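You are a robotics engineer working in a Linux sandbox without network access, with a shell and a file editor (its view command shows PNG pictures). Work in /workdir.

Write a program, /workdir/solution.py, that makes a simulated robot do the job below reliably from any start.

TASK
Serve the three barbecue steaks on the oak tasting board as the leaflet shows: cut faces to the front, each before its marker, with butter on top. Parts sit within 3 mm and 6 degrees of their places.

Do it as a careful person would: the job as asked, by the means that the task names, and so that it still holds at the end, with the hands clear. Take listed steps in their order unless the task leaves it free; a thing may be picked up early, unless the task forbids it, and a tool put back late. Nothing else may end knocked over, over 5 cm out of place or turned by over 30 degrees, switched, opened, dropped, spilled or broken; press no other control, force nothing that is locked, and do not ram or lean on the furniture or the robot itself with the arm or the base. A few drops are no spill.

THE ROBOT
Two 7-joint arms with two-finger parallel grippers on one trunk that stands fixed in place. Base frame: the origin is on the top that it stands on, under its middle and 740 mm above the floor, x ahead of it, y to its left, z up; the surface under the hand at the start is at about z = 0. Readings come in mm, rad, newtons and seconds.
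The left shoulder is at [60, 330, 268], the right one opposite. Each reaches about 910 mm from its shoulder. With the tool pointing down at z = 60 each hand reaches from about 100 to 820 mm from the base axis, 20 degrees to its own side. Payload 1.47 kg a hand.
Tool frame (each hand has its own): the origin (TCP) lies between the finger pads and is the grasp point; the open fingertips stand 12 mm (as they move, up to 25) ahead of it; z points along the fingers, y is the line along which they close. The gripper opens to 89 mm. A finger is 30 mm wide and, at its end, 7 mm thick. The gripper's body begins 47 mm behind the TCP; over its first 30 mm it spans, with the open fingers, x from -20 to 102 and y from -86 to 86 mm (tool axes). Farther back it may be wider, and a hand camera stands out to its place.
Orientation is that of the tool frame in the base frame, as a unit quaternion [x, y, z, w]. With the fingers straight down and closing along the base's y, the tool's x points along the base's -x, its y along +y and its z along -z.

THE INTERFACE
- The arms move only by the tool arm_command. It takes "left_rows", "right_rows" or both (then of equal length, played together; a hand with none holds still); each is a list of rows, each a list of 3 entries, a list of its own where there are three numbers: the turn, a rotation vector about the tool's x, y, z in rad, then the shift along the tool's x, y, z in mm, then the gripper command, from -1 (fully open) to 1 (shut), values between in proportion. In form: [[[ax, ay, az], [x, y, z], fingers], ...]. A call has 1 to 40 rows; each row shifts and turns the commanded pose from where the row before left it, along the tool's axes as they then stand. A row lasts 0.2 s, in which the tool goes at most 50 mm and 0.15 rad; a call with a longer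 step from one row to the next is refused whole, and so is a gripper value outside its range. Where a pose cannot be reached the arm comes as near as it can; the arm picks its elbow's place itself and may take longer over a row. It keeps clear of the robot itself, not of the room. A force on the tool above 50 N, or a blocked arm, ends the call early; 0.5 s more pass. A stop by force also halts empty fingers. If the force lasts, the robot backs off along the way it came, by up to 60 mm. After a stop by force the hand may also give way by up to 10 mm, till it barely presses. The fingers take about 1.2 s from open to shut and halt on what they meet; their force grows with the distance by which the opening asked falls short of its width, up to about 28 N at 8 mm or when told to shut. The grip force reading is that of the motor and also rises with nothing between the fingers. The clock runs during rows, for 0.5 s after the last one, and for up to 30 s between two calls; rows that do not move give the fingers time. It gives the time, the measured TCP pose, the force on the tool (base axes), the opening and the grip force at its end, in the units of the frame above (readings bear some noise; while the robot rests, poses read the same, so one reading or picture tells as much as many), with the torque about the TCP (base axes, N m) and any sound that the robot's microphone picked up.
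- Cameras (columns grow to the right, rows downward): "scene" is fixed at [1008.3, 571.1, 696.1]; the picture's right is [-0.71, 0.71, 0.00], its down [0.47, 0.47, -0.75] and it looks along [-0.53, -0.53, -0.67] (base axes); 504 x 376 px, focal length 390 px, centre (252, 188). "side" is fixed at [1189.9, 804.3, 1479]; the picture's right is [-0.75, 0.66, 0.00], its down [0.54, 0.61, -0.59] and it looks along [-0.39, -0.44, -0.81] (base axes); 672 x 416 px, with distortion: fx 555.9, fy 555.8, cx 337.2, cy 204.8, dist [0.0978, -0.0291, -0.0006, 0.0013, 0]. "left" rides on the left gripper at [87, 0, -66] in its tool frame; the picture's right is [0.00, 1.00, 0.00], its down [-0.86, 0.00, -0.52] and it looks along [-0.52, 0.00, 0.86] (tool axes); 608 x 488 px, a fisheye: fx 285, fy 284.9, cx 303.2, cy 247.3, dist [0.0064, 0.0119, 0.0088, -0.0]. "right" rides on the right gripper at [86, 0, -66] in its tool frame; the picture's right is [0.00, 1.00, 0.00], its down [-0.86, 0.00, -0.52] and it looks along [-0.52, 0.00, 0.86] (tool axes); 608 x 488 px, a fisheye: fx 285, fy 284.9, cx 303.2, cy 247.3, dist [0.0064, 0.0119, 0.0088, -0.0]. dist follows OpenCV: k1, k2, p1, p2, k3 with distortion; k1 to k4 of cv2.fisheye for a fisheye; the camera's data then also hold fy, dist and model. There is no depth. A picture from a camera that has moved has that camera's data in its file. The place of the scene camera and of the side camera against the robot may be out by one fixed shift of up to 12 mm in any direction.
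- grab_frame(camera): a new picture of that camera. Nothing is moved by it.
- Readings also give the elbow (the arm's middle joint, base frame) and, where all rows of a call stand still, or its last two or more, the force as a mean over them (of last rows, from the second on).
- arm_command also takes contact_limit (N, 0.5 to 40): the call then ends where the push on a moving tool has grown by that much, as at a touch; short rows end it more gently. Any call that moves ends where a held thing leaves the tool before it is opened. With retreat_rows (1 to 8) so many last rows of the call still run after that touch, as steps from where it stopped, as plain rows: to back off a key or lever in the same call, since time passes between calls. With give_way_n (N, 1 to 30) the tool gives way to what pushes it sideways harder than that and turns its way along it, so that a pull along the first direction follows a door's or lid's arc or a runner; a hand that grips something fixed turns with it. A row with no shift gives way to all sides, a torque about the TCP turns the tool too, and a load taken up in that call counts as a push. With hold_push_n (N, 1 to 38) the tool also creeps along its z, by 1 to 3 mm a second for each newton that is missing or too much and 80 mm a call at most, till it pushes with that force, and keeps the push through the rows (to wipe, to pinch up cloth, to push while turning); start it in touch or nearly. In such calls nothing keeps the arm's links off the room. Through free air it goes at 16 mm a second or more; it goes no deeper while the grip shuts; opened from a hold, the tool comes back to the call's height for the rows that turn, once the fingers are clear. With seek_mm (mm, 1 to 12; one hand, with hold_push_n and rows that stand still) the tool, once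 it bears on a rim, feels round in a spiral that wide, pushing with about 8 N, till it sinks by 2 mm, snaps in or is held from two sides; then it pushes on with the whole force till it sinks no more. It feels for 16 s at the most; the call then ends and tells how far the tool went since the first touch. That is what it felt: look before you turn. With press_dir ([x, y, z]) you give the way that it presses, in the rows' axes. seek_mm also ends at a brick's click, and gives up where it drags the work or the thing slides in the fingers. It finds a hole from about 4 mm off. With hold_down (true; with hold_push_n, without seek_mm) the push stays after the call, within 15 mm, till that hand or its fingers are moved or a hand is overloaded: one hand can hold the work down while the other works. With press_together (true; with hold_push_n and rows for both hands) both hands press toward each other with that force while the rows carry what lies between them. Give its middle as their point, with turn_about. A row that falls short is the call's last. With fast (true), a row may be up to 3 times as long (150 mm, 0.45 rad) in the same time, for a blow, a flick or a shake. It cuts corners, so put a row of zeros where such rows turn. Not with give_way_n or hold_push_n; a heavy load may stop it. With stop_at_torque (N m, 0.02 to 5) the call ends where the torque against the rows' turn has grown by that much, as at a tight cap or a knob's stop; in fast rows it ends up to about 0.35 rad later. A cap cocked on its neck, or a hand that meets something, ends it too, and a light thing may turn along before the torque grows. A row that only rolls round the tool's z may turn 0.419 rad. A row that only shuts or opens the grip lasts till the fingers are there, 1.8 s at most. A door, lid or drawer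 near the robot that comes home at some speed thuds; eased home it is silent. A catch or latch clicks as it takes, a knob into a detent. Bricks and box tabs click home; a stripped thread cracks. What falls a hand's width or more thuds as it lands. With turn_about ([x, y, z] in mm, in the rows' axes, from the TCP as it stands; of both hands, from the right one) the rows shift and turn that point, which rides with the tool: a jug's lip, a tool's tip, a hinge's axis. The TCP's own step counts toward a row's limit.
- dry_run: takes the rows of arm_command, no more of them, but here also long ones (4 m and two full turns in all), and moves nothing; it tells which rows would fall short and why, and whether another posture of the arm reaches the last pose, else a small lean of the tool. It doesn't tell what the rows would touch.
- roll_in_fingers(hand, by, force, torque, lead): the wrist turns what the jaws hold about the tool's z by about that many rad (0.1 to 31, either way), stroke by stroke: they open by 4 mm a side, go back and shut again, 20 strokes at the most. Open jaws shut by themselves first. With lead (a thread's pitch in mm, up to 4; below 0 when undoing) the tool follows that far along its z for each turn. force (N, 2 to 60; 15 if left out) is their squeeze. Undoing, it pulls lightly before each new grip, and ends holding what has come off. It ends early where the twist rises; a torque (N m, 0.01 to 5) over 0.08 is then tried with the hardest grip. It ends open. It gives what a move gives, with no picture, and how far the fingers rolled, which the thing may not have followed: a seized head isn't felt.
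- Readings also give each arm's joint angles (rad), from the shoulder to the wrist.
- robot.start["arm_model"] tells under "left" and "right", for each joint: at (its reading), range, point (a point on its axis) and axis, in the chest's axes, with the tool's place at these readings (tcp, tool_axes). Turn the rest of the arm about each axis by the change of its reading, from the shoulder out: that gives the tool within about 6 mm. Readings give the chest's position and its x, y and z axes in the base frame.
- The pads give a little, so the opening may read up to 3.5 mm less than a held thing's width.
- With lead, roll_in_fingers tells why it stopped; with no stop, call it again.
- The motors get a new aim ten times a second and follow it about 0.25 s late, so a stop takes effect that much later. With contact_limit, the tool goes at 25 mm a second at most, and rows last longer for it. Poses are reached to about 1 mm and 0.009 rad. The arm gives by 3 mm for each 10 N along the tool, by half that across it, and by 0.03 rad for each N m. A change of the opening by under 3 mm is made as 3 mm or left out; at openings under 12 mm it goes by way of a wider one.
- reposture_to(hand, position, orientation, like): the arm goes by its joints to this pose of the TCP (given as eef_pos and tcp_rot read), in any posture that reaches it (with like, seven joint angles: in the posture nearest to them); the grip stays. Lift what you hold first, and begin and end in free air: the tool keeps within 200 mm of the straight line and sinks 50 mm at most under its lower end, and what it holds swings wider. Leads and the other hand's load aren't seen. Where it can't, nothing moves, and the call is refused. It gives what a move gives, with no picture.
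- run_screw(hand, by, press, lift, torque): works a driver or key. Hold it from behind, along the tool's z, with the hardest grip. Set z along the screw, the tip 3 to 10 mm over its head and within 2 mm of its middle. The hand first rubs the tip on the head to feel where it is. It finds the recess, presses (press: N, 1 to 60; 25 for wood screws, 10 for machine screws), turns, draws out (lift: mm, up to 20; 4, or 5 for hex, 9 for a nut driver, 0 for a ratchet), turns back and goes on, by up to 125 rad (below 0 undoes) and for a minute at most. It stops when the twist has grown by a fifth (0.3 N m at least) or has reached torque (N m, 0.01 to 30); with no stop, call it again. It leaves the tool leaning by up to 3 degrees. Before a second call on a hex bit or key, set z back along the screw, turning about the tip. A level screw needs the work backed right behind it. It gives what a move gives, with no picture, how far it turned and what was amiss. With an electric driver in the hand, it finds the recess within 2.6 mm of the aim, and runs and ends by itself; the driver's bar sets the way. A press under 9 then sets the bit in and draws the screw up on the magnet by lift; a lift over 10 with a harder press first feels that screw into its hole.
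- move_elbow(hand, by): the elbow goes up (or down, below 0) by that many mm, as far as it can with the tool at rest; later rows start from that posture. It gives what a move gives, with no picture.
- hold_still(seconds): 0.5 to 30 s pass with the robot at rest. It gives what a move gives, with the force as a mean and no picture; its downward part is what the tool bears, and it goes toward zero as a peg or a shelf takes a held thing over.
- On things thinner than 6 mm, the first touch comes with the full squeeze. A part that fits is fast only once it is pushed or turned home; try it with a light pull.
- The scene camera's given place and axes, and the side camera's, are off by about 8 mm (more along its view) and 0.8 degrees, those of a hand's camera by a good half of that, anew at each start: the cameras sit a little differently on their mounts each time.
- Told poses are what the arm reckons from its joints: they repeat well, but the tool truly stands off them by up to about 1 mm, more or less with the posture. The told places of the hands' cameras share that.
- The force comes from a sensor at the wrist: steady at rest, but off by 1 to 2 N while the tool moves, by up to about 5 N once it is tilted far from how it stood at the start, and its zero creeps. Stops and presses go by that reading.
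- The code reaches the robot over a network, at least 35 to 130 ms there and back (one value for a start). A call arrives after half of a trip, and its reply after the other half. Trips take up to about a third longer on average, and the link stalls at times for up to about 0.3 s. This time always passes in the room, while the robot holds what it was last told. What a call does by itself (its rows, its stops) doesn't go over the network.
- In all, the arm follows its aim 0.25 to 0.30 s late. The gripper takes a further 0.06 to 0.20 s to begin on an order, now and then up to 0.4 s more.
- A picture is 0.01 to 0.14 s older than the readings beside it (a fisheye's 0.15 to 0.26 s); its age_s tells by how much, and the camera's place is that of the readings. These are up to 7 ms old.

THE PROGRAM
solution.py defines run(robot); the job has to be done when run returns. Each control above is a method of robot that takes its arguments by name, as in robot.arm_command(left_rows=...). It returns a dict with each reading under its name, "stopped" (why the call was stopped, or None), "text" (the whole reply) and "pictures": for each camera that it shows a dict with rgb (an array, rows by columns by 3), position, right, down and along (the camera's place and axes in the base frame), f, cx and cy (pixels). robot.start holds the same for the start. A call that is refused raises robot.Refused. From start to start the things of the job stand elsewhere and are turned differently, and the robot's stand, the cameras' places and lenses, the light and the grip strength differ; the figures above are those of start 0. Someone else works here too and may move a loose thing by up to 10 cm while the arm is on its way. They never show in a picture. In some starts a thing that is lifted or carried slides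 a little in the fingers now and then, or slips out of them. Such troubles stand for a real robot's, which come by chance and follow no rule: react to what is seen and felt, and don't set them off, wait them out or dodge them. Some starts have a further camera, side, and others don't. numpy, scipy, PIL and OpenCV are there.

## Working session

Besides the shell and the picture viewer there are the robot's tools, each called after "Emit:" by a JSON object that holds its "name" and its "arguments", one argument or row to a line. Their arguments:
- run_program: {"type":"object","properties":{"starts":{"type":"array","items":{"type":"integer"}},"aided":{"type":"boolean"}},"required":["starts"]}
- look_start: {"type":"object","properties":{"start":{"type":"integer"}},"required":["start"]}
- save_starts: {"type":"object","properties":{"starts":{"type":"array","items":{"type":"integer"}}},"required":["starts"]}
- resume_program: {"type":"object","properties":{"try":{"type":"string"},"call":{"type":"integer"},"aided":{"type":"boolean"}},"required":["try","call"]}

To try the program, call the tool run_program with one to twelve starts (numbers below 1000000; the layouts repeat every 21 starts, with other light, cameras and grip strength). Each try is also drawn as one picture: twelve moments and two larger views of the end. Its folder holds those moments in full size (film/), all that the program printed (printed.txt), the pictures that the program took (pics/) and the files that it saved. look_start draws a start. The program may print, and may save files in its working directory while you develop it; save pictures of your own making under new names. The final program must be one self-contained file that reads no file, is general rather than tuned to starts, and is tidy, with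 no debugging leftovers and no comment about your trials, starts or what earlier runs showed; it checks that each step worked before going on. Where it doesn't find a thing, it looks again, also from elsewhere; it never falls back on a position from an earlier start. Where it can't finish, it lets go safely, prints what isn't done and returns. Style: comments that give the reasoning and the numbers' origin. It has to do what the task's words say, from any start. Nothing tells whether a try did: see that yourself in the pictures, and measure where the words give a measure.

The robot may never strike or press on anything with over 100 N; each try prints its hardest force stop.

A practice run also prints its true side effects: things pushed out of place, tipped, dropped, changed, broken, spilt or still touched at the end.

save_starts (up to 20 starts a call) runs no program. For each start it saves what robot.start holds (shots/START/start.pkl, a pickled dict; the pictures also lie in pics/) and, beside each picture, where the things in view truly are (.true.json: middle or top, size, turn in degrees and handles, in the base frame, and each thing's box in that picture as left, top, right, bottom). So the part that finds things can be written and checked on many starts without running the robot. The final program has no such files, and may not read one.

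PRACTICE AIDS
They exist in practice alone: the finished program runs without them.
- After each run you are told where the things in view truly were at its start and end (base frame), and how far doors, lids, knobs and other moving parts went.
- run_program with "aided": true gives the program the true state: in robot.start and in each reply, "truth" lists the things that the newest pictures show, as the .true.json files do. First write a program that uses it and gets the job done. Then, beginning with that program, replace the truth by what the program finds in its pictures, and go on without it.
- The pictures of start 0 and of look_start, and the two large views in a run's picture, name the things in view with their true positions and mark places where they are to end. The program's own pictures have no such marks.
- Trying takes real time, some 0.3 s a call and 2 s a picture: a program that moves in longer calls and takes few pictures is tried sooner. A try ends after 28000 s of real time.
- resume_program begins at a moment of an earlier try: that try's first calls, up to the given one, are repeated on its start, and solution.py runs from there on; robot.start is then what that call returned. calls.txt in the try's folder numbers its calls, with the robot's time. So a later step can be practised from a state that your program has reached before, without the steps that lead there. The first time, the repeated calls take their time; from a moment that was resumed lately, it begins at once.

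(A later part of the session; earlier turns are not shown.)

Emit:
{"name": "run_program", "arguments": {
  "starts": [310,311,312,313,314,315,316,317,318,319,320],
  "aided": false
}}

```text
start 310: the program ran to its end; ended at 1019 s after 674 calls; force stops 0; side effects: none; picture: runs/029_start310/film.png
truly, at the start (base frame, mm): oak tasting board middle [475.0, -57.0, 11.0], turned 87.0 degrees; cast iron dish middle [522.0, -487.0, 18.0], turned 10.0 degrees; rare steak middle [562.0, 260.0, 24.0], turned 88.0 degrees; herb butter round middle [653.0, 403.0, 7.0], turned -152.0 degrees; rare marker middle [415.0, -290.0, 43.0], turned 90.0 degrees; barbecue sauce dip middle [630.0, -385.0, 25.0], turned 140.0 degrees; cast iron dish middle [512.0, -370.0, 18.0], turned 90.0 degrees; medium steak middle [565.0, 340.0, 24.0], turned 88.0 degrees; herb butter round middle [353.0, 316.0, 7.0], turned -48.0 degrees; medium marker middle [415.0, -450.0, 43.0], turned 90.0 degrees; chili flakes dip middle [627.0, -303.0, 25.0], turned -58.0 degrees; cast iron dish middle [512.0, -290.0, 18.0], turned 90.0 degrees; well done steak middle [531.0, 166.0, 24.0], turned -57.0 degrees; herb butter round middle [689.0, 301.0, 16.0], turned 150.0 degrees; well done marker middle [415.0, -370.0, 43.0], turned 90.0 degrees; horseradish dip middle [688.0, -505.0, 20.0], turned 66.0 degrees
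truly, at the end (base frame, mm): oak tasting board middle [475.0, -57.0, 11.0], turned 87.0 degrees; cast iron dish middle [465.0, -19.0, 24.0], turned 87.0 degrees; rare steak middle [458.0, -178.0, 34.0], turned 87.0 degrees; herb butter round middle [460.0, -19.0, 55.0], turned 86.0 degrees; rare marker middle [384.0, -175.0, 38.0], turned 87.0 degrees; barbecue sauce dip middle [543.0, -182.0, 30.0], turned 164.0 degrees; cast iron dish middle [461.0, -98.0, 24.0], turned 87.0 degrees; medium steak middle [461.0, -99.0, 34.0], turned 87.0 degrees; herb butter round middle [452.0, -178.0, 55.0], turned -59.0 degrees; medium marker middle [388.0, -95.0, 38.0], turned -93.0 degrees; chili flakes dip middle [548.0, -102.0, 30.0], turned -41.0 degrees; cast iron dish middle [458.0, -178.0, 24.0], turned 87.0 degrees; well done steak middle [465.0, -19.0, 34.0], turned 87.0 degrees; herb butter round middle [456.0, -99.0, 55.0], turned 103.0 degrees; well done marker middle [391.0, -15.0, 38.0], turned -93.0 degrees; horseradish dip middle [551.0, -23.0, 30.0], turned 107.0 degrees
All parts are in their places.

start 311: the program ran to its end; ended at 1350 s after 783 calls; force stops 0; side effects: none; picture: runs/029_start311/film.png
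truly, at the start (base frame, mm): oak tasting board middle [531.0, -9.0, 11.0], turned 88.0 degrees; cast iron dish middle [512.0, -400.0, 18.0], turned 90.0 degrees; rare steak middle [550.0, 320.0, 24.0], turned 90.0 degrees; herb butter round middle [692.0, 195.0, 7.0], turned -87.0 degrees; rare marker middle [415.0, -240.0, 43.0], turned 90.0 degrees; barbecue sauce dip middle [625.0, -320.0, 25.0], turned 90.0 degrees; cast iron dish middle [512.0, -320.0, 18.0], turned 90.0 degrees; medium steak middle [524.0, 408.0, 24.0], turned 99.0 degrees; herb butter round middle [590.0, 383.0, 16.0], turned 96.0 degrees; medium marker middle [415.0, -400.0, 43.0], turned 90.0 degrees; chili flakes dip middle [616.0, -258.0, 25.0], turned 83.0 degrees; cast iron dish middle [485.0, -239.0, 18.0], turned 79.0 degrees; well done steak middle [550.0, 240.0, 24.0], turned 90.0 degrees; herb butter round middle [632.0, 313.0, 16.0], turned -116.0 degrees; well done marker middle [415.0, -320.0, 43.0], turned 90.0 degrees; horseradish dip middle [617.0, -469.0, 16.0], turned 50.0 degrees
truly, at the end (base frame, mm): oak tasting board middle [526.0, -9.0, 11.0], turned 85.0 degrees; cast iron dish middle [517.0, 30.0, 24.0], turned 85.0 degrees; rare steak middle [505.0, -130.0, 34.0], turned 85.0 degrees; herb butter round middle [513.0, 30.0, 55.0], turned -94.0 degrees; rare marker middle [430.0, -124.0, 38.0], turned 85.0 degrees; barbecue sauce dip middle [589.0, -137.0, 30.0], turned 145.0 degrees; cast iron dish middle [511.0, -51.0, 24.0], turned 85.0 degrees; medium steak middle [511.0, -51.0, 34.0], turned 85.0 degrees; herb butter round middle [499.0, -130.0, 55.0], turned 46.0 degrees; medium marker middle [437.0, -43.0, 38.0], turned -95.0 degrees; chili flakes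 dip middle [596.0, -57.0, 30.0], turned 88.0 degrees; cast iron dish middle [503.0, -129.0, 24.0], turned 85.0 degrees; well done steak middle [518.0, 30.0, 34.0], turned 85.0 degrees; herb butter round middle [506.0, -50.0, 55.0], turned -153.0 degrees; well done marker middle [444.0, 36.0, 38.0], turned 85.0 degrees; horseradish dip middle [602.0, 22.0, 30.0], turned 101.0 degrees
the dish is not where it was
All parts are in their places.

start 312: the program ran to its end; ended at 1374 s after 822 calls; force stops 0; side effects: none; picture: runs/029_start312/film.png
truly, at the start (base frame, mm): oak tasting board middle [476.0, -1.0, 11.0], turned 91.0 degrees; cast iron dish middle [538.0, -457.0, 16.0], turned -10.0 degrees; rare steak middle [550.0, 320.0, 24.0], turned 90.0 degrees; herb butter round middle [656.0, 116.0, 7.0], turned -127.0 degrees; rare marker middle [415.0, -240.0, 43.0], turned 90.0 degrees; barbecue sauce dip middle [632.0, -386.0, 25.0], turned -100.0 degrees; cast iron dish middle [499.0, -336.0, 18.0], turned 3.0 degrees; medium steak middle [550.0, 400.0, 24.0], turned 90.0 degrees; herb butter round middle [687.0, 333.0, 12.0], turned 76.0 degrees; medium marker middle [415.0, -400.0, 43.0], turned 90.0 degrees; chili flakes dip middle [640.0, -228.0, 25.0], turned -142.0 degrees; cast iron dish middle [512.0, -240.0, 18.0], turned 90.0 degrees; well done steak middle [548.0, 231.0, 24.0], turned -161.0 degrees; herb butter round middle [659.0, 383.0, 16.0], turned 173.0 degrees; well done marker middle [415.0, -320.0, 43.0], turned 90.0 degrees; horseradish dip middle [667.0, -482.0, 16.0], turned 23.0 degrees
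truly, at the end (base frame, mm): oak tasting board middle [478.0, -10.0, 11.0], turned 91.0 degrees; cast iron dish middle [466.0, -53.0, 24.0], turned 91.0 degrees; rare steak middle [467.0, -133.0, 34.0], turned 91.0 degrees; herb butter round middle [462.0, -53.0, 55.0], turned -163.0 degrees; rare marker middle [393.0, -133.0, 38.0], turned 91.0 degrees; barbecue sauce dip middle [553.0, -131.0, 30.0], turned -69.0 degrees; cast iron dish middle [466.0, 27.0, 24.0], turned 91.0 degrees; medium steak middle [467.0, -53.0, 34.0], turned 91.0 degrees; herb butter round middle [461.0, 27.0, 55.0], turned 77.0 degrees; medium marker middle [393.0, -53.0, 38.0], turned -89.0 degrees; chili flakes dip middle [552.0, -51.0, 30.0], turned -131.0 degrees; cast iron dish middle [468.0, -132.0, 24.0], turned 91.0 degrees; well done steak middle [465.0, 28.0, 34.0], turned 90.0 degrees; herb butter round middle [462.0, -133.0, 55.0], turned 114.0 degrees; well done marker middle [390.0, 27.0, 38.0], turned 91.0 degrees; horseradish dip middle [551.0, 28.0, 30.0], turned 73.0 degrees
the fingers did not close on the mill
the mill did not go down to its place
the mill did not go down to its place
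the mill did not go down to its place
the mill was set down again
All parts are in their places.

start 313: the program ran to its end; ended at 1328 s after 840 calls; force stops 0; side effects: none; picture: runs/029_start313/film.png
truly, at the start (base frame, mm): oak tasting board middle [501.0, -10.0, 11.0], turned 89.0 degrees; cast iron dish middle [504.0, -480.0, 14.0], turned 5.0 degrees; rare steak middle [550.0, 320.0, 24.0], turned 90.0 degrees; herb butter round middle [640.0, 240.0, 16.0], turned 90.0 degrees; rare marker middle [415.0, -246.0, 43.0], turned 92.0 degrees; barbecue sauce dip middle [628.0, -319.0, 25.0], turned 92.0 degrees; cast iron dish middle [497.0, -355.0, 18.0], turned -27.0 degrees; medium steak middle [550.0, 400.0, 24.0], turned 90.0 degrees; herb butter round middle [414.0, 324.0, 16.0], turned -109.0 degrees; medium marker middle [421.0, -406.0, 43.0], turned 92.0 degrees; chili flakes dip middle [625.0, -239.0, 25.0], turned 92.0 degrees; cast iron dish middle [512.0, -243.0, 18.0], turned 92.0 degrees; well done steak middle [538.0, 220.0, 24.0], turned -53.0 degrees; herb butter round middle [469.0, 404.0, 16.0], turned 25.0 degrees; well done marker middle [418.0, -326.0, 43.0], turned 92.0 degrees; horseradish dip middle [603.0, -414.0, 25.0], turned -16.0 degrees
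truly, at the end (base frame, mm): oak tasting board middle [501.0, -10.0, 11.0], turned 89.0 degrees; cast iron dish middle [489.0, -52.0, 24.0], turned 89.0 degrees; rare steak middle [488.0, -133.0, 34.0], turned 89.0 degrees; herb butter round middle [483.0, -133.0, 55.0], turned 59.0 degrees; rare marker middle [414.0, -131.0, 38.0], turned 89.0 degrees; barbecue sauce dip middle [574.0, -134.0, 30.0], turned 113.0 degrees; cast iron dish middle [489.0, 27.0, 24.0], turned -91.0 degrees; medium steak middle [489.0, -52.0, 34.0], turned 90.0 degrees; herb butter round middle [484.0, -53.0, 55.0], turned 174.0 degrees; medium marker middle [417.0, -51.0, 38.0], turned 89.0 degrees; chili flakes dip middle [575.0, -53.0, 30.0], turned 112.0 degrees; cast iron dish middle [488.0, -132.0, 24.0], turned 89.0 degrees; well done steak middle [489.0, 28.0, 34.0], turned 89.0 degrees; herb butter round middle [485.0, 27.0, 55.0], turned -25.0 degrees; well done marker middle [417.0, 29.0, 38.0], turned -91.0 degrees; horseradish dip middle [576.0, 26.0, 30.0], turned 24.0 degrees
the fingers did not close on the dish
the medium marker slipped out of the fingers
All parts are in their places.

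start 314: the program ran to its end; ended at 1289 s after 798 calls; force stops 0; side effects: none; picture: runs/029_start314/film.png
truly, at the start (base frame, mm): oak tasting board middle [512.0, -15.0, 11.0], turned -151.0 degrees; cast iron dish middle [538.0, -477.0, 14.0], turned -23.0 degrees; rare steak middle [550.0, 320.0, 24.0], turned 90.0 degrees; herb butter round middle [624.0, 187.0, 7.0], turned -41.0 degrees; rare marker middle [415.0, -240.0, 43.0], turned 90.0 degrees; barbecue sauce dip middle [625.0, -320.0, 25.0], turned 90.0 degrees; cast iron dish middle [512.0, -320.0, 18.0], turned 90.0 degrees; medium steak middle [537.0, 405.0, 24.0], turned 68.0 degrees; herb butter round middle [489.0, 306.0, 16.0], turned -180.0 degrees; medium marker middle [415.0, -400.0, 43.0], turned 90.0 degrees; chili flakes dip middle [625.0, -240.0, 25.0], turned 90.0 degrees; cast iron dish middle [512.0, -240.0, 18.0], turned 90.0 degrees; well done steak middle [550.0, 240.0, 24.0], turned 90.0 degrees; herb butter round middle [632.0, 337.0, 16.0], turned -134.0 degrees; well done marker middle [415.0, -320.0, 43.0], turned 90.0 degrees; horseradish dip middle [697.0, -334.0, 20.0], turned -98.0 degrees
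truly, at the end (base frame, mm): oak tasting board middle [508.0, -23.0, 11.0], turned -154.0 degrees; cast iron dish middle [479.0, -51.0, 24.0], turned 26.0 degrees; rare steak middle [624.0, 19.0, 34.0], turned -155.0 degrees; herb butter round middle [481.0, -54.0, 55.0], turned 7.0 degrees; rare marker middle [656.0, -49.0, 38.0], turned 26.0 degrees; barbecue sauce dip middle [586.0, 97.0, 30.0], turned 180.0 degrees; cast iron dish middle [624.0, 20.0, 24.0], turned 26.0 degrees; medium steak middle [552.0, -16.0, 34.0], turned -154.0 degrees; herb butter round middle [627.0, 15.0, 55.0], turned 159.0 degrees; medium marker middle [584.0, -83.0, 38.0], turned -154.0 degrees; chili flakes dip middle [515.0, 62.0, 30.0], turned 173.0 degrees; cast iron dish middle [552.0, -15.0, 24.0], turned 26.0 degrees; well done steak middle [479.0, -50.0, 34.0], turned -154.0 degrees; herb butter round middle [554.0, -20.0, 55.0], turned -160.0 degrees; well done marker middle [511.0, -116.0, 38.0], turned 26.0 degrees; horseradish dip middle [442.0, 27.0, 30.0], turned -13.0 degrees
the well steak is not where it was
All parts are in their places.

start 315: the program ran to its end; ended at 1043 s after 672 calls; force stops 0; side effects: none; picture: runs/029_start315/film.png
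truly, at the start (base frame, mm): oak tasting board middle [495.0, 10.0, 11.0], turned 88.0 degrees; cast iron dish middle [565.0, -464.0, 15.0], turned 27.0 degrees; rare steak middle [550.0, 320.0, 24.0], turned 90.0 degrees; herb butter round middle [661.0, 227.0, 16.0], turned 126.0 degrees; rare marker middle [415.0, -240.0, 43.0], turned 90.0 degrees; barbecue sauce dip middle [610.0, -346.0, 25.0], turned -172.0 degrees; cast iron dish middle [512.0, -320.0, 18.0], turned 90.0 degrees; medium steak middle [550.0, 400.0, 24.0], turned 90.0 degrees; herb butter round middle [483.0, 254.0, 16.0], turned 158.0 degrees; medium marker middle [415.0, -400.0, 43.0], turned 90.0 degrees; chili flakes dip middle [625.0, -240.0, 25.0], turned 90.0 degrees; cast iron dish middle [512.0, -240.0, 18.0], turned 90.0 degrees; well done steak middle [550.0, 240.0, 24.0], turned 90.0 degrees; herb butter round middle [690.0, 384.0, 11.0], turned -109.0 degrees; well done marker middle [415.0, -320.0, 43.0], turned 90.0 degrees; horseradish dip middle [658.0, -419.0, 25.0], turned 63.0 degrees
truly, at the end (base frame, mm): oak tasting board middle [495.0, 10.0, 11.0], turned 88.0 degrees; cast iron dish middle [484.0, 48.0, 24.0], turned 88.0 degrees; rare steak middle [480.0, -111.0, 34.0], turned 88.0 degrees; herb butter round middle [478.0, -32.0, 55.0], turned 88.0 degrees; rare marker middle [406.0, -110.0, 38.0], turned 88.0 degrees; barbecue sauce dip middle [565.0, -115.0, 30.0], turned -147.0 degrees; cast iron dish middle [479.0, -112.0, 24.0], turned 88.0 degrees; medium steak middle [482.0, -32.0, 34.0], turned 89.0 degrees; herb butter round middle [475.0, -112.0, 55.0], turned 134.0 degrees; medium marker middle [408.0, -30.0, 38.0], turned -92.0 degrees; chili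 flakes dip middle [568.0, -34.0, 30.0], turned 112.0 degrees; cast iron dish middle [481.0, -32.0, 24.0], turned 88.0 degrees; well done steak middle [485.0, 48.0, 34.0], turned 88.0 degrees; herb butter round middle [480.0, 48.0, 55.0], turned -118.0 degrees; well done marker middle [411.0, 51.0, 38.0], turned 88.0 degrees; horseradish dip middle [570.0, 45.0, 30.0], turned 108.0 degrees
All parts are in their places.

start 316: the program ran to its end; ended at 1508 s after 970 calls; force stops 0; side effects: none; picture: runs/029_start316/film.png
truly, at the start (base frame, mm): oak tasting board middle [514.0, 38.0, 11.0], turned -14.0 degrees; cast iron dish middle [517.0, -447.0, 18.0], turned 161.0 degrees; rare steak middle [550.0, 320.0, 24.0], turned 90.0 degrees; herb butter round middle [659.0, 446.0, 12.0], turned 98.0 degrees; rare marker middle [417.0, -248.0, 43.0], turned 90.0 degrees; barbecue sauce dip middle [628.0, -327.0, 25.0], turned 90.0 degrees; cast iron dish middle [515.0, -328.0, 18.0], turned 90.0 degrees; medium steak middle [550.0, 400.0, 24.0], turned 90.0 degrees; herb butter round middle [650.0, 265.0, 16.0], turned 15.0 degrees; medium marker middle [418.0, -408.0, 43.0], turned 90.0 degrees; chili flakes dip middle [627.0, -247.0, 25.0], turned 90.0 degrees; cast iron dish middle [514.0, -248.0, 18.0], turned 90.0 degrees; well done steak middle [550.0, 240.0, 24.0], turned 90.0 degrees; herb butter round middle [354.0, 398.0, 7.0], turned 84.0 degrees; well done marker middle [418.0, -328.0, 43.0], turned 90.0 degrees; horseradish dip middle [682.0, -405.0, 25.0], turned -25.0 degrees
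truly, at the end (base frame, mm): oak tasting board middle [515.0, 36.0, 11.0], turned -14.0 degrees; cast iron dish middle [554.0, 38.0, 24.0], turned 166.0 degrees; rare steak middle [399.0, 77.0, 34.0], turned -14.0 degrees; herb butter round middle [556.0, 234.0, 16.0], turned 50.0 degrees; rare marker middle [416.0, 148.0, 38.0], turned -14.0 degrees; barbecue sauce dip middle [379.0, -8.0, 30.0], turned 142.0 degrees; cast iron dish middle [399.0, 77.0, 24.0], turned 166.0 degrees; medium steak middle [477.0, 57.0, 34.0], turned -14.0 degrees; herb butter round middle [401.0, 81.0, 55.0], turned -21.0 degrees; medium marker middle [494.0, 131.0, 38.0], turned 166.0 degrees; chili flakes dip middle [457.0, -26.0, 30.0], turned 145.0 degrees; cast iron dish middle [477.0, 58.0, 24.0], turned 166.0 degrees; well done steak middle [554.0, 35.0, 34.0], turned -14.0 degrees; herb butter round middle [478.0, 62.0, 55.0], turned -96.0 degrees; well done marker middle [572.0, 109.0, 38.0], turned -14.0 degrees; horseradish dip middle [535.0, -45.0, 30.0], turned 39.0 degrees
the mill is not where it was
there is no way to move the well steak
there is no way to move the well steak
there is no way to move the well steak
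there is no way to move the well steak
there is no way to move the well steak
there is no way to move the well steak
there is no way to move the well steak
there is no way to move the well steak
Not in place: well steak, butter

start 317: the program ran to its end; ended at 1016 s after 685 calls; force stops 0; side effects: none; picture: runs/029_start317/film.png
truly, at the start (base frame, mm): oak tasting board middle [476.0, -4.0, 11.0], turned 92.0 degrees; cast iron dish middle [498.0, -438.0, 18.0], turned -109.0 degrees; rare steak middle [555.0, 320.0, 24.0], turned 93.0 degrees; herb butter round middle [484.0, 231.0, 16.0], turned -31.0 degrees; rare marker middle [424.0, -235.0, 43.0], turned 86.0 degrees; barbecue sauce dip middle [643.0, -322.0, 25.0], turned 65.0 degrees; cast iron dish middle [515.0, -322.0, 18.0], turned 86.0 degrees; medium steak middle [558.0, 408.0, 24.0], turned 152.0 degrees; herb butter round middle [621.0, 298.0, 16.0], turned 163.0 degrees; medium marker middle [413.0, -395.0, 43.0], turned 86.0 degrees; chili flakes dip middle [634.0, -251.0, 25.0], turned 86.0 degrees; cast iron dish middle [521.0, -242.0, 18.0], turned 86.0 degrees; well done steak middle [560.0, 240.0, 24.0], turned 93.0 degrees; herb butter round middle [692.0, 330.0, 12.0], turned -46.0 degrees; well done marker middle [419.0, -315.0, 43.0], turned 86.0 degrees; horseradish dip middle [692.0, -409.0, 21.0], turned 180.0 degrees
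truly, at the end (base frame, mm): oak tasting board middle [476.0, -4.0, 11.0], turned 93.0 degrees; cast iron dish middle [469.0, -127.0, 24.0], turned -88.0 degrees; rare steak middle [470.0, -127.0, 34.0], turned 92.0 degrees; herb butter round middle [461.0, -47.0, 55.0], turned -12.0 degrees; rare marker middle [396.0, -130.0, 38.0], turned 93.0 degrees; barbecue sauce dip middle [555.0, -123.0, 30.0], turned 80.0 degrees; cast iron dish middle [466.0, -47.0, 24.0], turned 92.0 degrees; medium steak middle [466.0, -48.0, 34.0], turned 92.0 degrees; herb butter round middle [464.0, -128.0, 55.0], turned 123.0 degrees; medium marker middle [392.0, -50.0, 38.0], turned -87.0 degrees; chili flakes dip middle [551.0, -43.0, 30.0], turned 102.0 degrees; cast iron dish middle [462.0, 33.0, 24.0], turned 93.0 degrees; well done steak middle [462.0, 33.0, 34.0], turned 92.0 degrees; herb butter round middle [457.0, 33.0, 55.0], turned -31.0 degrees; well done marker middle [387.0, 30.0, 38.0], turned 93.0 degrees; horseradish dip middle [548.0, 37.0, 30.0], turned -166.0 degrees
All parts are in their places.

start 318: the program ran to its end; ended at 1185 s after 785 calls; force stops 0; side effects: none; picture: runs/029_start318/film.png
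truly, at the start (base frame, mm): oak tasting board middle [532.0, -5.0, 11.0], turned 97.0 degrees; cast iron dish middle [572.0, -407.0, 18.0], turned 76.0 degrees; rare steak middle [562.0, 321.0, 24.0], turned 92.0 degrees; herb butter round middle [673.0, 220.0, 16.0], turned 119.0 degrees; rare marker middle [415.0, -240.0, 43.0], turned 90.0 degrees; barbecue sauce dip middle [625.0, -320.0, 25.0], turned 90.0 degrees; cast iron dish middle [512.0, -320.0, 18.0], turned 90.0 degrees; medium steak middle [559.0, 400.0, 24.0], turned 92.0 degrees; herb butter round middle [677.0, 357.0, 16.0], turned 31.0 degrees; medium marker middle [415.0, -400.0, 43.0], turned 90.0 degrees; chili flakes dip middle [600.0, -248.0, 25.0], turned 105.0 degrees; cast iron dish middle [512.0, -240.0, 18.0], turned 90.0 degrees; well done steak middle [565.0, 241.0, 24.0], turned 92.0 degrees; herb butter round middle [354.0, 332.0, 7.0], turned -44.0 degrees; well done marker middle [415.0, -320.0, 43.0], turned 90.0 degrees; horseradish dip middle [675.0, -475.0, 16.0], turned 70.0 degrees
truly, at the end (base frame, mm): oak tasting board middle [532.0, -6.0, 11.0], turned 97.0 degrees; cast iron dish middle [515.0, 31.0, 24.0], turned 97.0 degrees; rare steak middle [535.0, -129.0, 34.0], turned 97.0 degrees; herb butter round middle [530.0, -129.0, 55.0], turned 78.0 degrees; rare marker middle [461.0, -138.0, 38.0], turned 97.0 degrees; barbecue sauce dip middle [620.0, -117.0, 30.0], turned 109.0 degrees; cast iron dish middle [534.0, -129.0, 24.0], turned 97.0 degrees; medium steak middle [524.0, -49.0, 34.0], turned 97.0 degrees; herb butter round middle [519.0, -50.0, 55.0], turned -29.0 degrees; medium marker middle [453.0, -58.0, 38.0], turned -83.0 degrees; chili flakes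 dip middle [610.0, -38.0, 30.0], turned 119.0 degrees; cast iron dish middle [524.0, -49.0, 24.0], turned 97.0 degrees; well done steak middle [516.0, 31.0, 34.0], turned 97.0 degrees; herb butter round middle [511.0, 30.0, 55.0], turned -70.0 degrees; well done marker middle [441.0, 21.0, 38.0], turned 97.0 degrees; horseradish dip middle [601.0, 42.0, 30.0], turned 81.0 degrees
All parts are in their places.

start 319: the program ran to its end; ended at 1095 s after 729 calls; force stops 0; side effects: none; picture: runs/029_start319/film.png
truly, at the start (base frame, mm): oak tasting board middle [476.0, -13.0, 11.0], turned 94.0 degrees; cast iron dish middle [508.0, -420.0, 18.0], turned 171.0 degrees; rare steak middle [550.0, 320.0, 24.0], turned 90.0 degrees; herb butter round middle [671.0, 232.0, 16.0], turned -19.0 degrees; rare marker middle [415.0, -240.0, 43.0], turned 90.0 degrees; barbecue sauce dip middle [625.0, -320.0, 25.0], turned 90.0 degrees; cast iron dish middle [512.0, -320.0, 18.0], turned 90.0 degrees; medium steak middle [550.0, 400.0, 24.0], turned 90.0 degrees; herb butter round middle [638.0, 356.0, 16.0], turned -14.0 degrees; medium marker middle [415.0, -400.0, 43.0], turned 90.0 degrees; chili flakes dip middle [625.0, -240.0, 25.0], turned 90.0 degrees; cast iron dish middle [512.0, -240.0, 18.0], turned 90.0 degrees; well done steak middle [550.0, 240.0, 24.0], turned 90.0 degrees; herb butter round middle [465.0, 393.0, 16.0], turned -82.0 degrees; well done marker middle [415.0, -320.0, 43.0], turned 90.0 degrees; horseradish dip middle [668.0, -477.0, 16.0], turned 126.0 degrees
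truly, at the end (base frame, mm): oak tasting board middle [476.0, -13.0, 11.0], turned 94.0 degrees; cast iron dish middle [461.0, 24.0, 24.0], turned -87.0 degrees; rare steak middle [472.0, -136.0, 34.0], turned 94.0 degrees; herb butter round middle [462.0, -57.0, 55.0], turned -65.0 degrees; rare marker middle [398.0, -141.0, 38.0], turned 94.0 degrees; barbecue sauce dip middle [557.0, -131.0, 30.0], turned 122.0 degrees; cast iron dish middle [471.0, -136.0, 24.0], turned 94.0 degrees; medium steak middle [467.0, -56.0, 34.0], turned 94.0 degrees; herb butter round middle [467.0, -136.0, 55.0], turned -68.0 degrees; medium marker middle [394.0, -60.0, 38.0], turned -87.0 degrees; chili flakes dip middle [552.0, -51.0, 30.0], turned 111.0 degrees; cast iron dish middle [466.0, -56.0, 24.0], turned 93.0 degrees; well done steak middle [462.0, 25.0, 34.0], turned 94.0 degrees; herb butter round middle [458.0, 23.0, 55.0], turned -113.0 degrees; well done marker middle [389.0, 20.0, 38.0], turned 93.0 degrees; horseradish dip middle [547.0, 30.0, 30.0], turned -172.0 degrees
All parts are in their places.

start 320: the program ran to its end; ended at 1236 s after 789 calls; force stops 0; side effects: none; picture: runs/029_start320/film.png
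truly, at the start (base frame, mm): oak tasting board middle [536.0, -89.0, 11.0], turned 91.0 degrees; cast iron dish middle [559.0, -546.0, 17.0], turned -16.0 degrees; rare steak middle [550.0, 220.0, 24.0], turned 90.0 degrees; herb butter round middle [664.0, 142.0, 16.0], turned 107.0 degrees; rare marker middle [423.0, -341.0, 43.0], turned 91.0 degrees; barbecue sauce dip middle [615.0, -409.0, 25.0], turned 61.0 degrees; cast iron dish middle [521.0, -420.0, 18.0], turned 91.0 degrees; medium steak middle [550.0, 300.0, 24.0], turned 90.0 degrees; herb butter round middle [660.0, 293.0, 16.0], turned 159.0 degrees; medium marker middle [425.0, -501.0, 43.0], turned 91.0 degrees; chili flakes dip middle [633.0, -338.0, 25.0], turned 91.0 degrees; cast iron dish middle [520.0, -340.0, 18.0], turned 91.0 degrees; well done steak middle [550.0, 140.0, 24.0], turned 90.0 degrees; herb butter round middle [686.0, 206.0, 12.0], turned 10.0 degrees; well done marker middle [424.0, -421.0, 43.0], turned 91.0 degrees; horseradish dip middle [673.0, -512.0, 25.0], turned -35.0 degrees
truly, at the end (base frame, mm): oak tasting board middle [536.0, -89.0, 11.0], turned 91.0 degrees; cast iron dish middle [523.0, -52.0, 24.0], turned 91.0 degrees; rare steak middle [527.0, -212.0, 34.0], turned 91.0 degrees; herb butter round middle [520.0, -131.0, 55.0], turned 80.0 degrees; rare marker middle [453.0, -213.0, 38.0], turned -89.0 degrees; barbecue sauce dip middle [612.0, -210.0, 30.0], turned 82.0 degrees; cast iron dish middle [525.0, -131.0, 24.0], turned 91.0 degrees; medium steak middle [525.0, -132.0, 34.0], turned 91.0 degrees; herb butter round middle [522.0, -212.0, 55.0], turned 108.0 degrees; medium marker middle [451.0, -133.0, 38.0], turned -89.0 degrees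; chili flakes dip middle [610.0, -130.0, 30.0], turned 114.0 degrees; cast iron dish middle [527.0, -212.0, 24.0], turned 91.0 degrees; well done steak middle [523.0, -52.0, 34.0], turned 91.0 degrees; herb butter round middle [518.0, -51.0, 55.0], turned -48.0 degrees; well done marker middle [450.0, -54.0, 38.0], turned -89.0 degrees; horseradish dip middle [609.0, -50.0, 30.0], turned 6.0 degrees
there is no way to move the rare steak
All parts are in their places.
```

```bash
cd /workdir && cat >> ends.txt <<'EOF'
310 475,-57,11,87 | 465,-19,24,87 458,-178,34,87 460,-19,55,0 384,-175,38,87 543,-182,30,0 461,-98,24,87 461,-99,34,87 452,-178,55,0 388,-95,38,-93 548,-102,30,0 458,-178,24,87 465,-19,34,87 456,-99,55,0 391,-15,38,-93 551,-23,30,0
311 526,-9,11,85 | 517,30,24,85 505,-130,34,85 513,30,55,0 430,-124,38,85 589,-137,30,0 511,-51,24,85 511,-51,34,85 499,-130,55,0 437,-43,38,-95 596,-57,30,0 503,-129,24,85 518,30,34,85 506,-50,55,0 444,36,38,85 602,22,30,0
312 478,-10,11,91 | 466,-53,24,91 467,-133,34,91 462,-53,55,0 393,-133,38,91 553,-131,30,0 466,27,24,91 467,-53,34,91 461,27,55,0 393,-53,38,-89 552,-51,30,0 468,-132,24,91 465,28,34,90 462,-133,55,0 390,27,38,91 551,28,30,0
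313 501,-10,11,89 | 489,-52,24,89 488,-133,34,89 483,-133,55,0 414,-131,38,89 574,-134,30,0 489,27,24,-91 489,-52,34,90 484,-53,55,0 417,-51,38,89 575,-53,30,0 488,-132,24,89 489,28,34,89 485,27,55,0 417,29,38,-91 576,26,30,0
314 508,-23,11,-154 | 479,-51,24,26 624,19,34,-155 481,-54,55,0 656,-49,38,26 586,97,30,0 624,20,24,26 552,-16,34,-154 627,15,55,0 584,-83,38,-154 515,62,30,0 552,-15,24,26 479,-50,34,-154 554,-20,55,0 511,-116,38,26 442,27,30,0
315 495,10,11,88 | 484,48,24,88 480,-111,34,88 478,-32,55,0 406,-110,38,88 565,-115,30,0 479,-112,24,88 482,-32,34,89 475,-112,55,0 408,-30,38,-92 568,-34,30,0 481,-32,24,88 485,48,34,88 480,48,55,0 411,51,38,88 570,45,30,0
317 476,-4,11,93 | 469,-127,24,-88 470,-127,34,92 461,-47,55,0 396,-130,38,93 555,-123,30,0 466,-47,24,92 466,-48,34,92 464,-128,55,0 392,-50,38,-87 551,-43,30,0 462,33,24,93 462,33,34,92 457,33,55,0 387,30,38,93 548,37,30,0
318 532,-6,11,97 | 515,31,24,97 535,-129,34,97 530,-129,55,0 461,-138,38,97 620,-117,30,0 534,-129,24,97 524,-49,34,97 519,-50,55,0 453,-58,38,-83 610,-38,30,0 524,-49,24,97 516,31,34,97 511,30,55,0 441,21,38,97 601,42,30,0
319 476,-13,11,94 | 461,24,24,-87 472,-136,34,94 462,-57,55,0 398,-141,38,94 557,-131,30,0 471,-136,24,94 467,-56,34,94 467,-136,55,0 394,-60,38,-87 552,-51,30,0 466,-56,24,93 462,25,34,94 458,23,55,0 389,20,38,93 547,30,30,0
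320 536,-89,11,91 | 523,-52,24,91 527,-212,34,91 520,-131,55,0 453,-213,38,-89 612,-210,30,0 525,-131,24,91 525,-132,34,91 522,-212,55,0 451,-133,38,-89 610,-130,30,0 527,-212,24,91 523,-52,34,91 518,-51,55,0 450,-54,38,-89 609,-50,30,0
EOF
export OMP_NUM_THREADS=1 OPENBLAS_NUM_THREADS=1; python ends.py 310; ls runs/029_start316; wc -l runs/029_start316/calls.txt; cat runs/029_start316/printed.txt; wc -l src/*; cat build.py
```

```text
310 dish 0.6/0 steak 0.7/0 butter 0.9/0 marker 0.5/0 dip 0.8/0 | unrefined worst 1.5
311 dish 1.3/0 steak 1.6/0 butter 1.1/0 marker 1.0/0 dip 0.8/0 | unrefined worst 1.7
312 dish 0.9/0 steak 0.8/1 butter 0.9/0 marker 1.4/0 dip 0.6/0 | unrefined worst 1.4
313 dish 1.0/0 steak 0.9/1 butter 0.7/0 marker 2.2/0 dip 0.7/0 | unrefined worst 2.8
314 dish 1.0/0 steak 0.8/1 butter 1.3/0 marker 1.9/0 dip 0.9/0 | unrefined worst 2.3
315 dish 0.5/0 steak 1.4/1 butter 1.5/0 marker 1.1/0 dip 0.9/0 | unrefined worst 1.6
317 dish 0.5/0 steak 1.3/0 butter 1.0/0 marker 1.1/0 dip 0.4/0 | unrefined worst 1.9
318 dish 1.1/0 steak 1.1/0 butter 1.1/0 marker 1.8/0 dip 1.0/0 | unrefined worst 1.3
319 dish 0.2/0 steak 1.4/0 butter 1.9/0 marker 1.8/0 dip 0.9/0 | unrefined worst 2.0
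320 dish 0.8/0 steak 0.7/0 butter 0.9/0 marker 1.2/0 dip 0.7/0 | unrefined worst 1.6
dish mean [-0.05 -0.  ] sd [0.46 0.43]
steak mean [-0.11 -0.34] sd [0.51 0.64]
butter mean [-0.3  -0.41] sd [0.47 0.65]
marker mean [ 0.1  -0.43] sd [0.51 0.92]
dip mean [0.01 0.03] sd [0.44 0.34]
calls.txt
film
film.png
pics
printed.txt
solution.py
970 runs/029_start316/calls.txt
the mill is not where it was
there is no way to move the well steak
there is no way to move the well steak
there is no way to move the well steak
there is no way to move the well steak
there is no way to move the well steak
there is no way to move the well steak
there is no way to move the well steak
there is no way to move the well steak
Not in place: well steak, butter
    93 src/a_base.py
    70 src/a_colours.py
   247 src/b_shapes.py
   240 src/c_vision.py
   237 src/d_arm.py
   264 src/e_search.py
   260 src/f_plan.py
   262 src/g_scout.py
   380 src/h_cook.py
  2053 total
"""build.py dev|final: joins src/*.py into solution.py; final drops the log(...) statements."""
import sys,glob,ast
src=''.join(open(f).read() for f in sorted(glob.glob('/workdir/src/*.py')))
if sys.argv[1]=='dev': src+=open('/workdir/devtail.py').read()
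else:
    drop=set()
    for n in ast.walk(ast.parse(src)):
        if isinstance(n,ast.Expr) and isinstance(n.value,ast.Call) and getattr(n.value.func,'id','')=='log': drop|=set(range(n.lineno,n.end_lineno+1))
    src=''.join(l for i,l in enumerate(src.splitlines(True),1) if i not in drop and not l.rstrip().endswith('# dev'))
compile(src,'solution.py','exec'); open('/workdir/solution.py','w').write(src); print(len(src.splitlines()),'lines')
```

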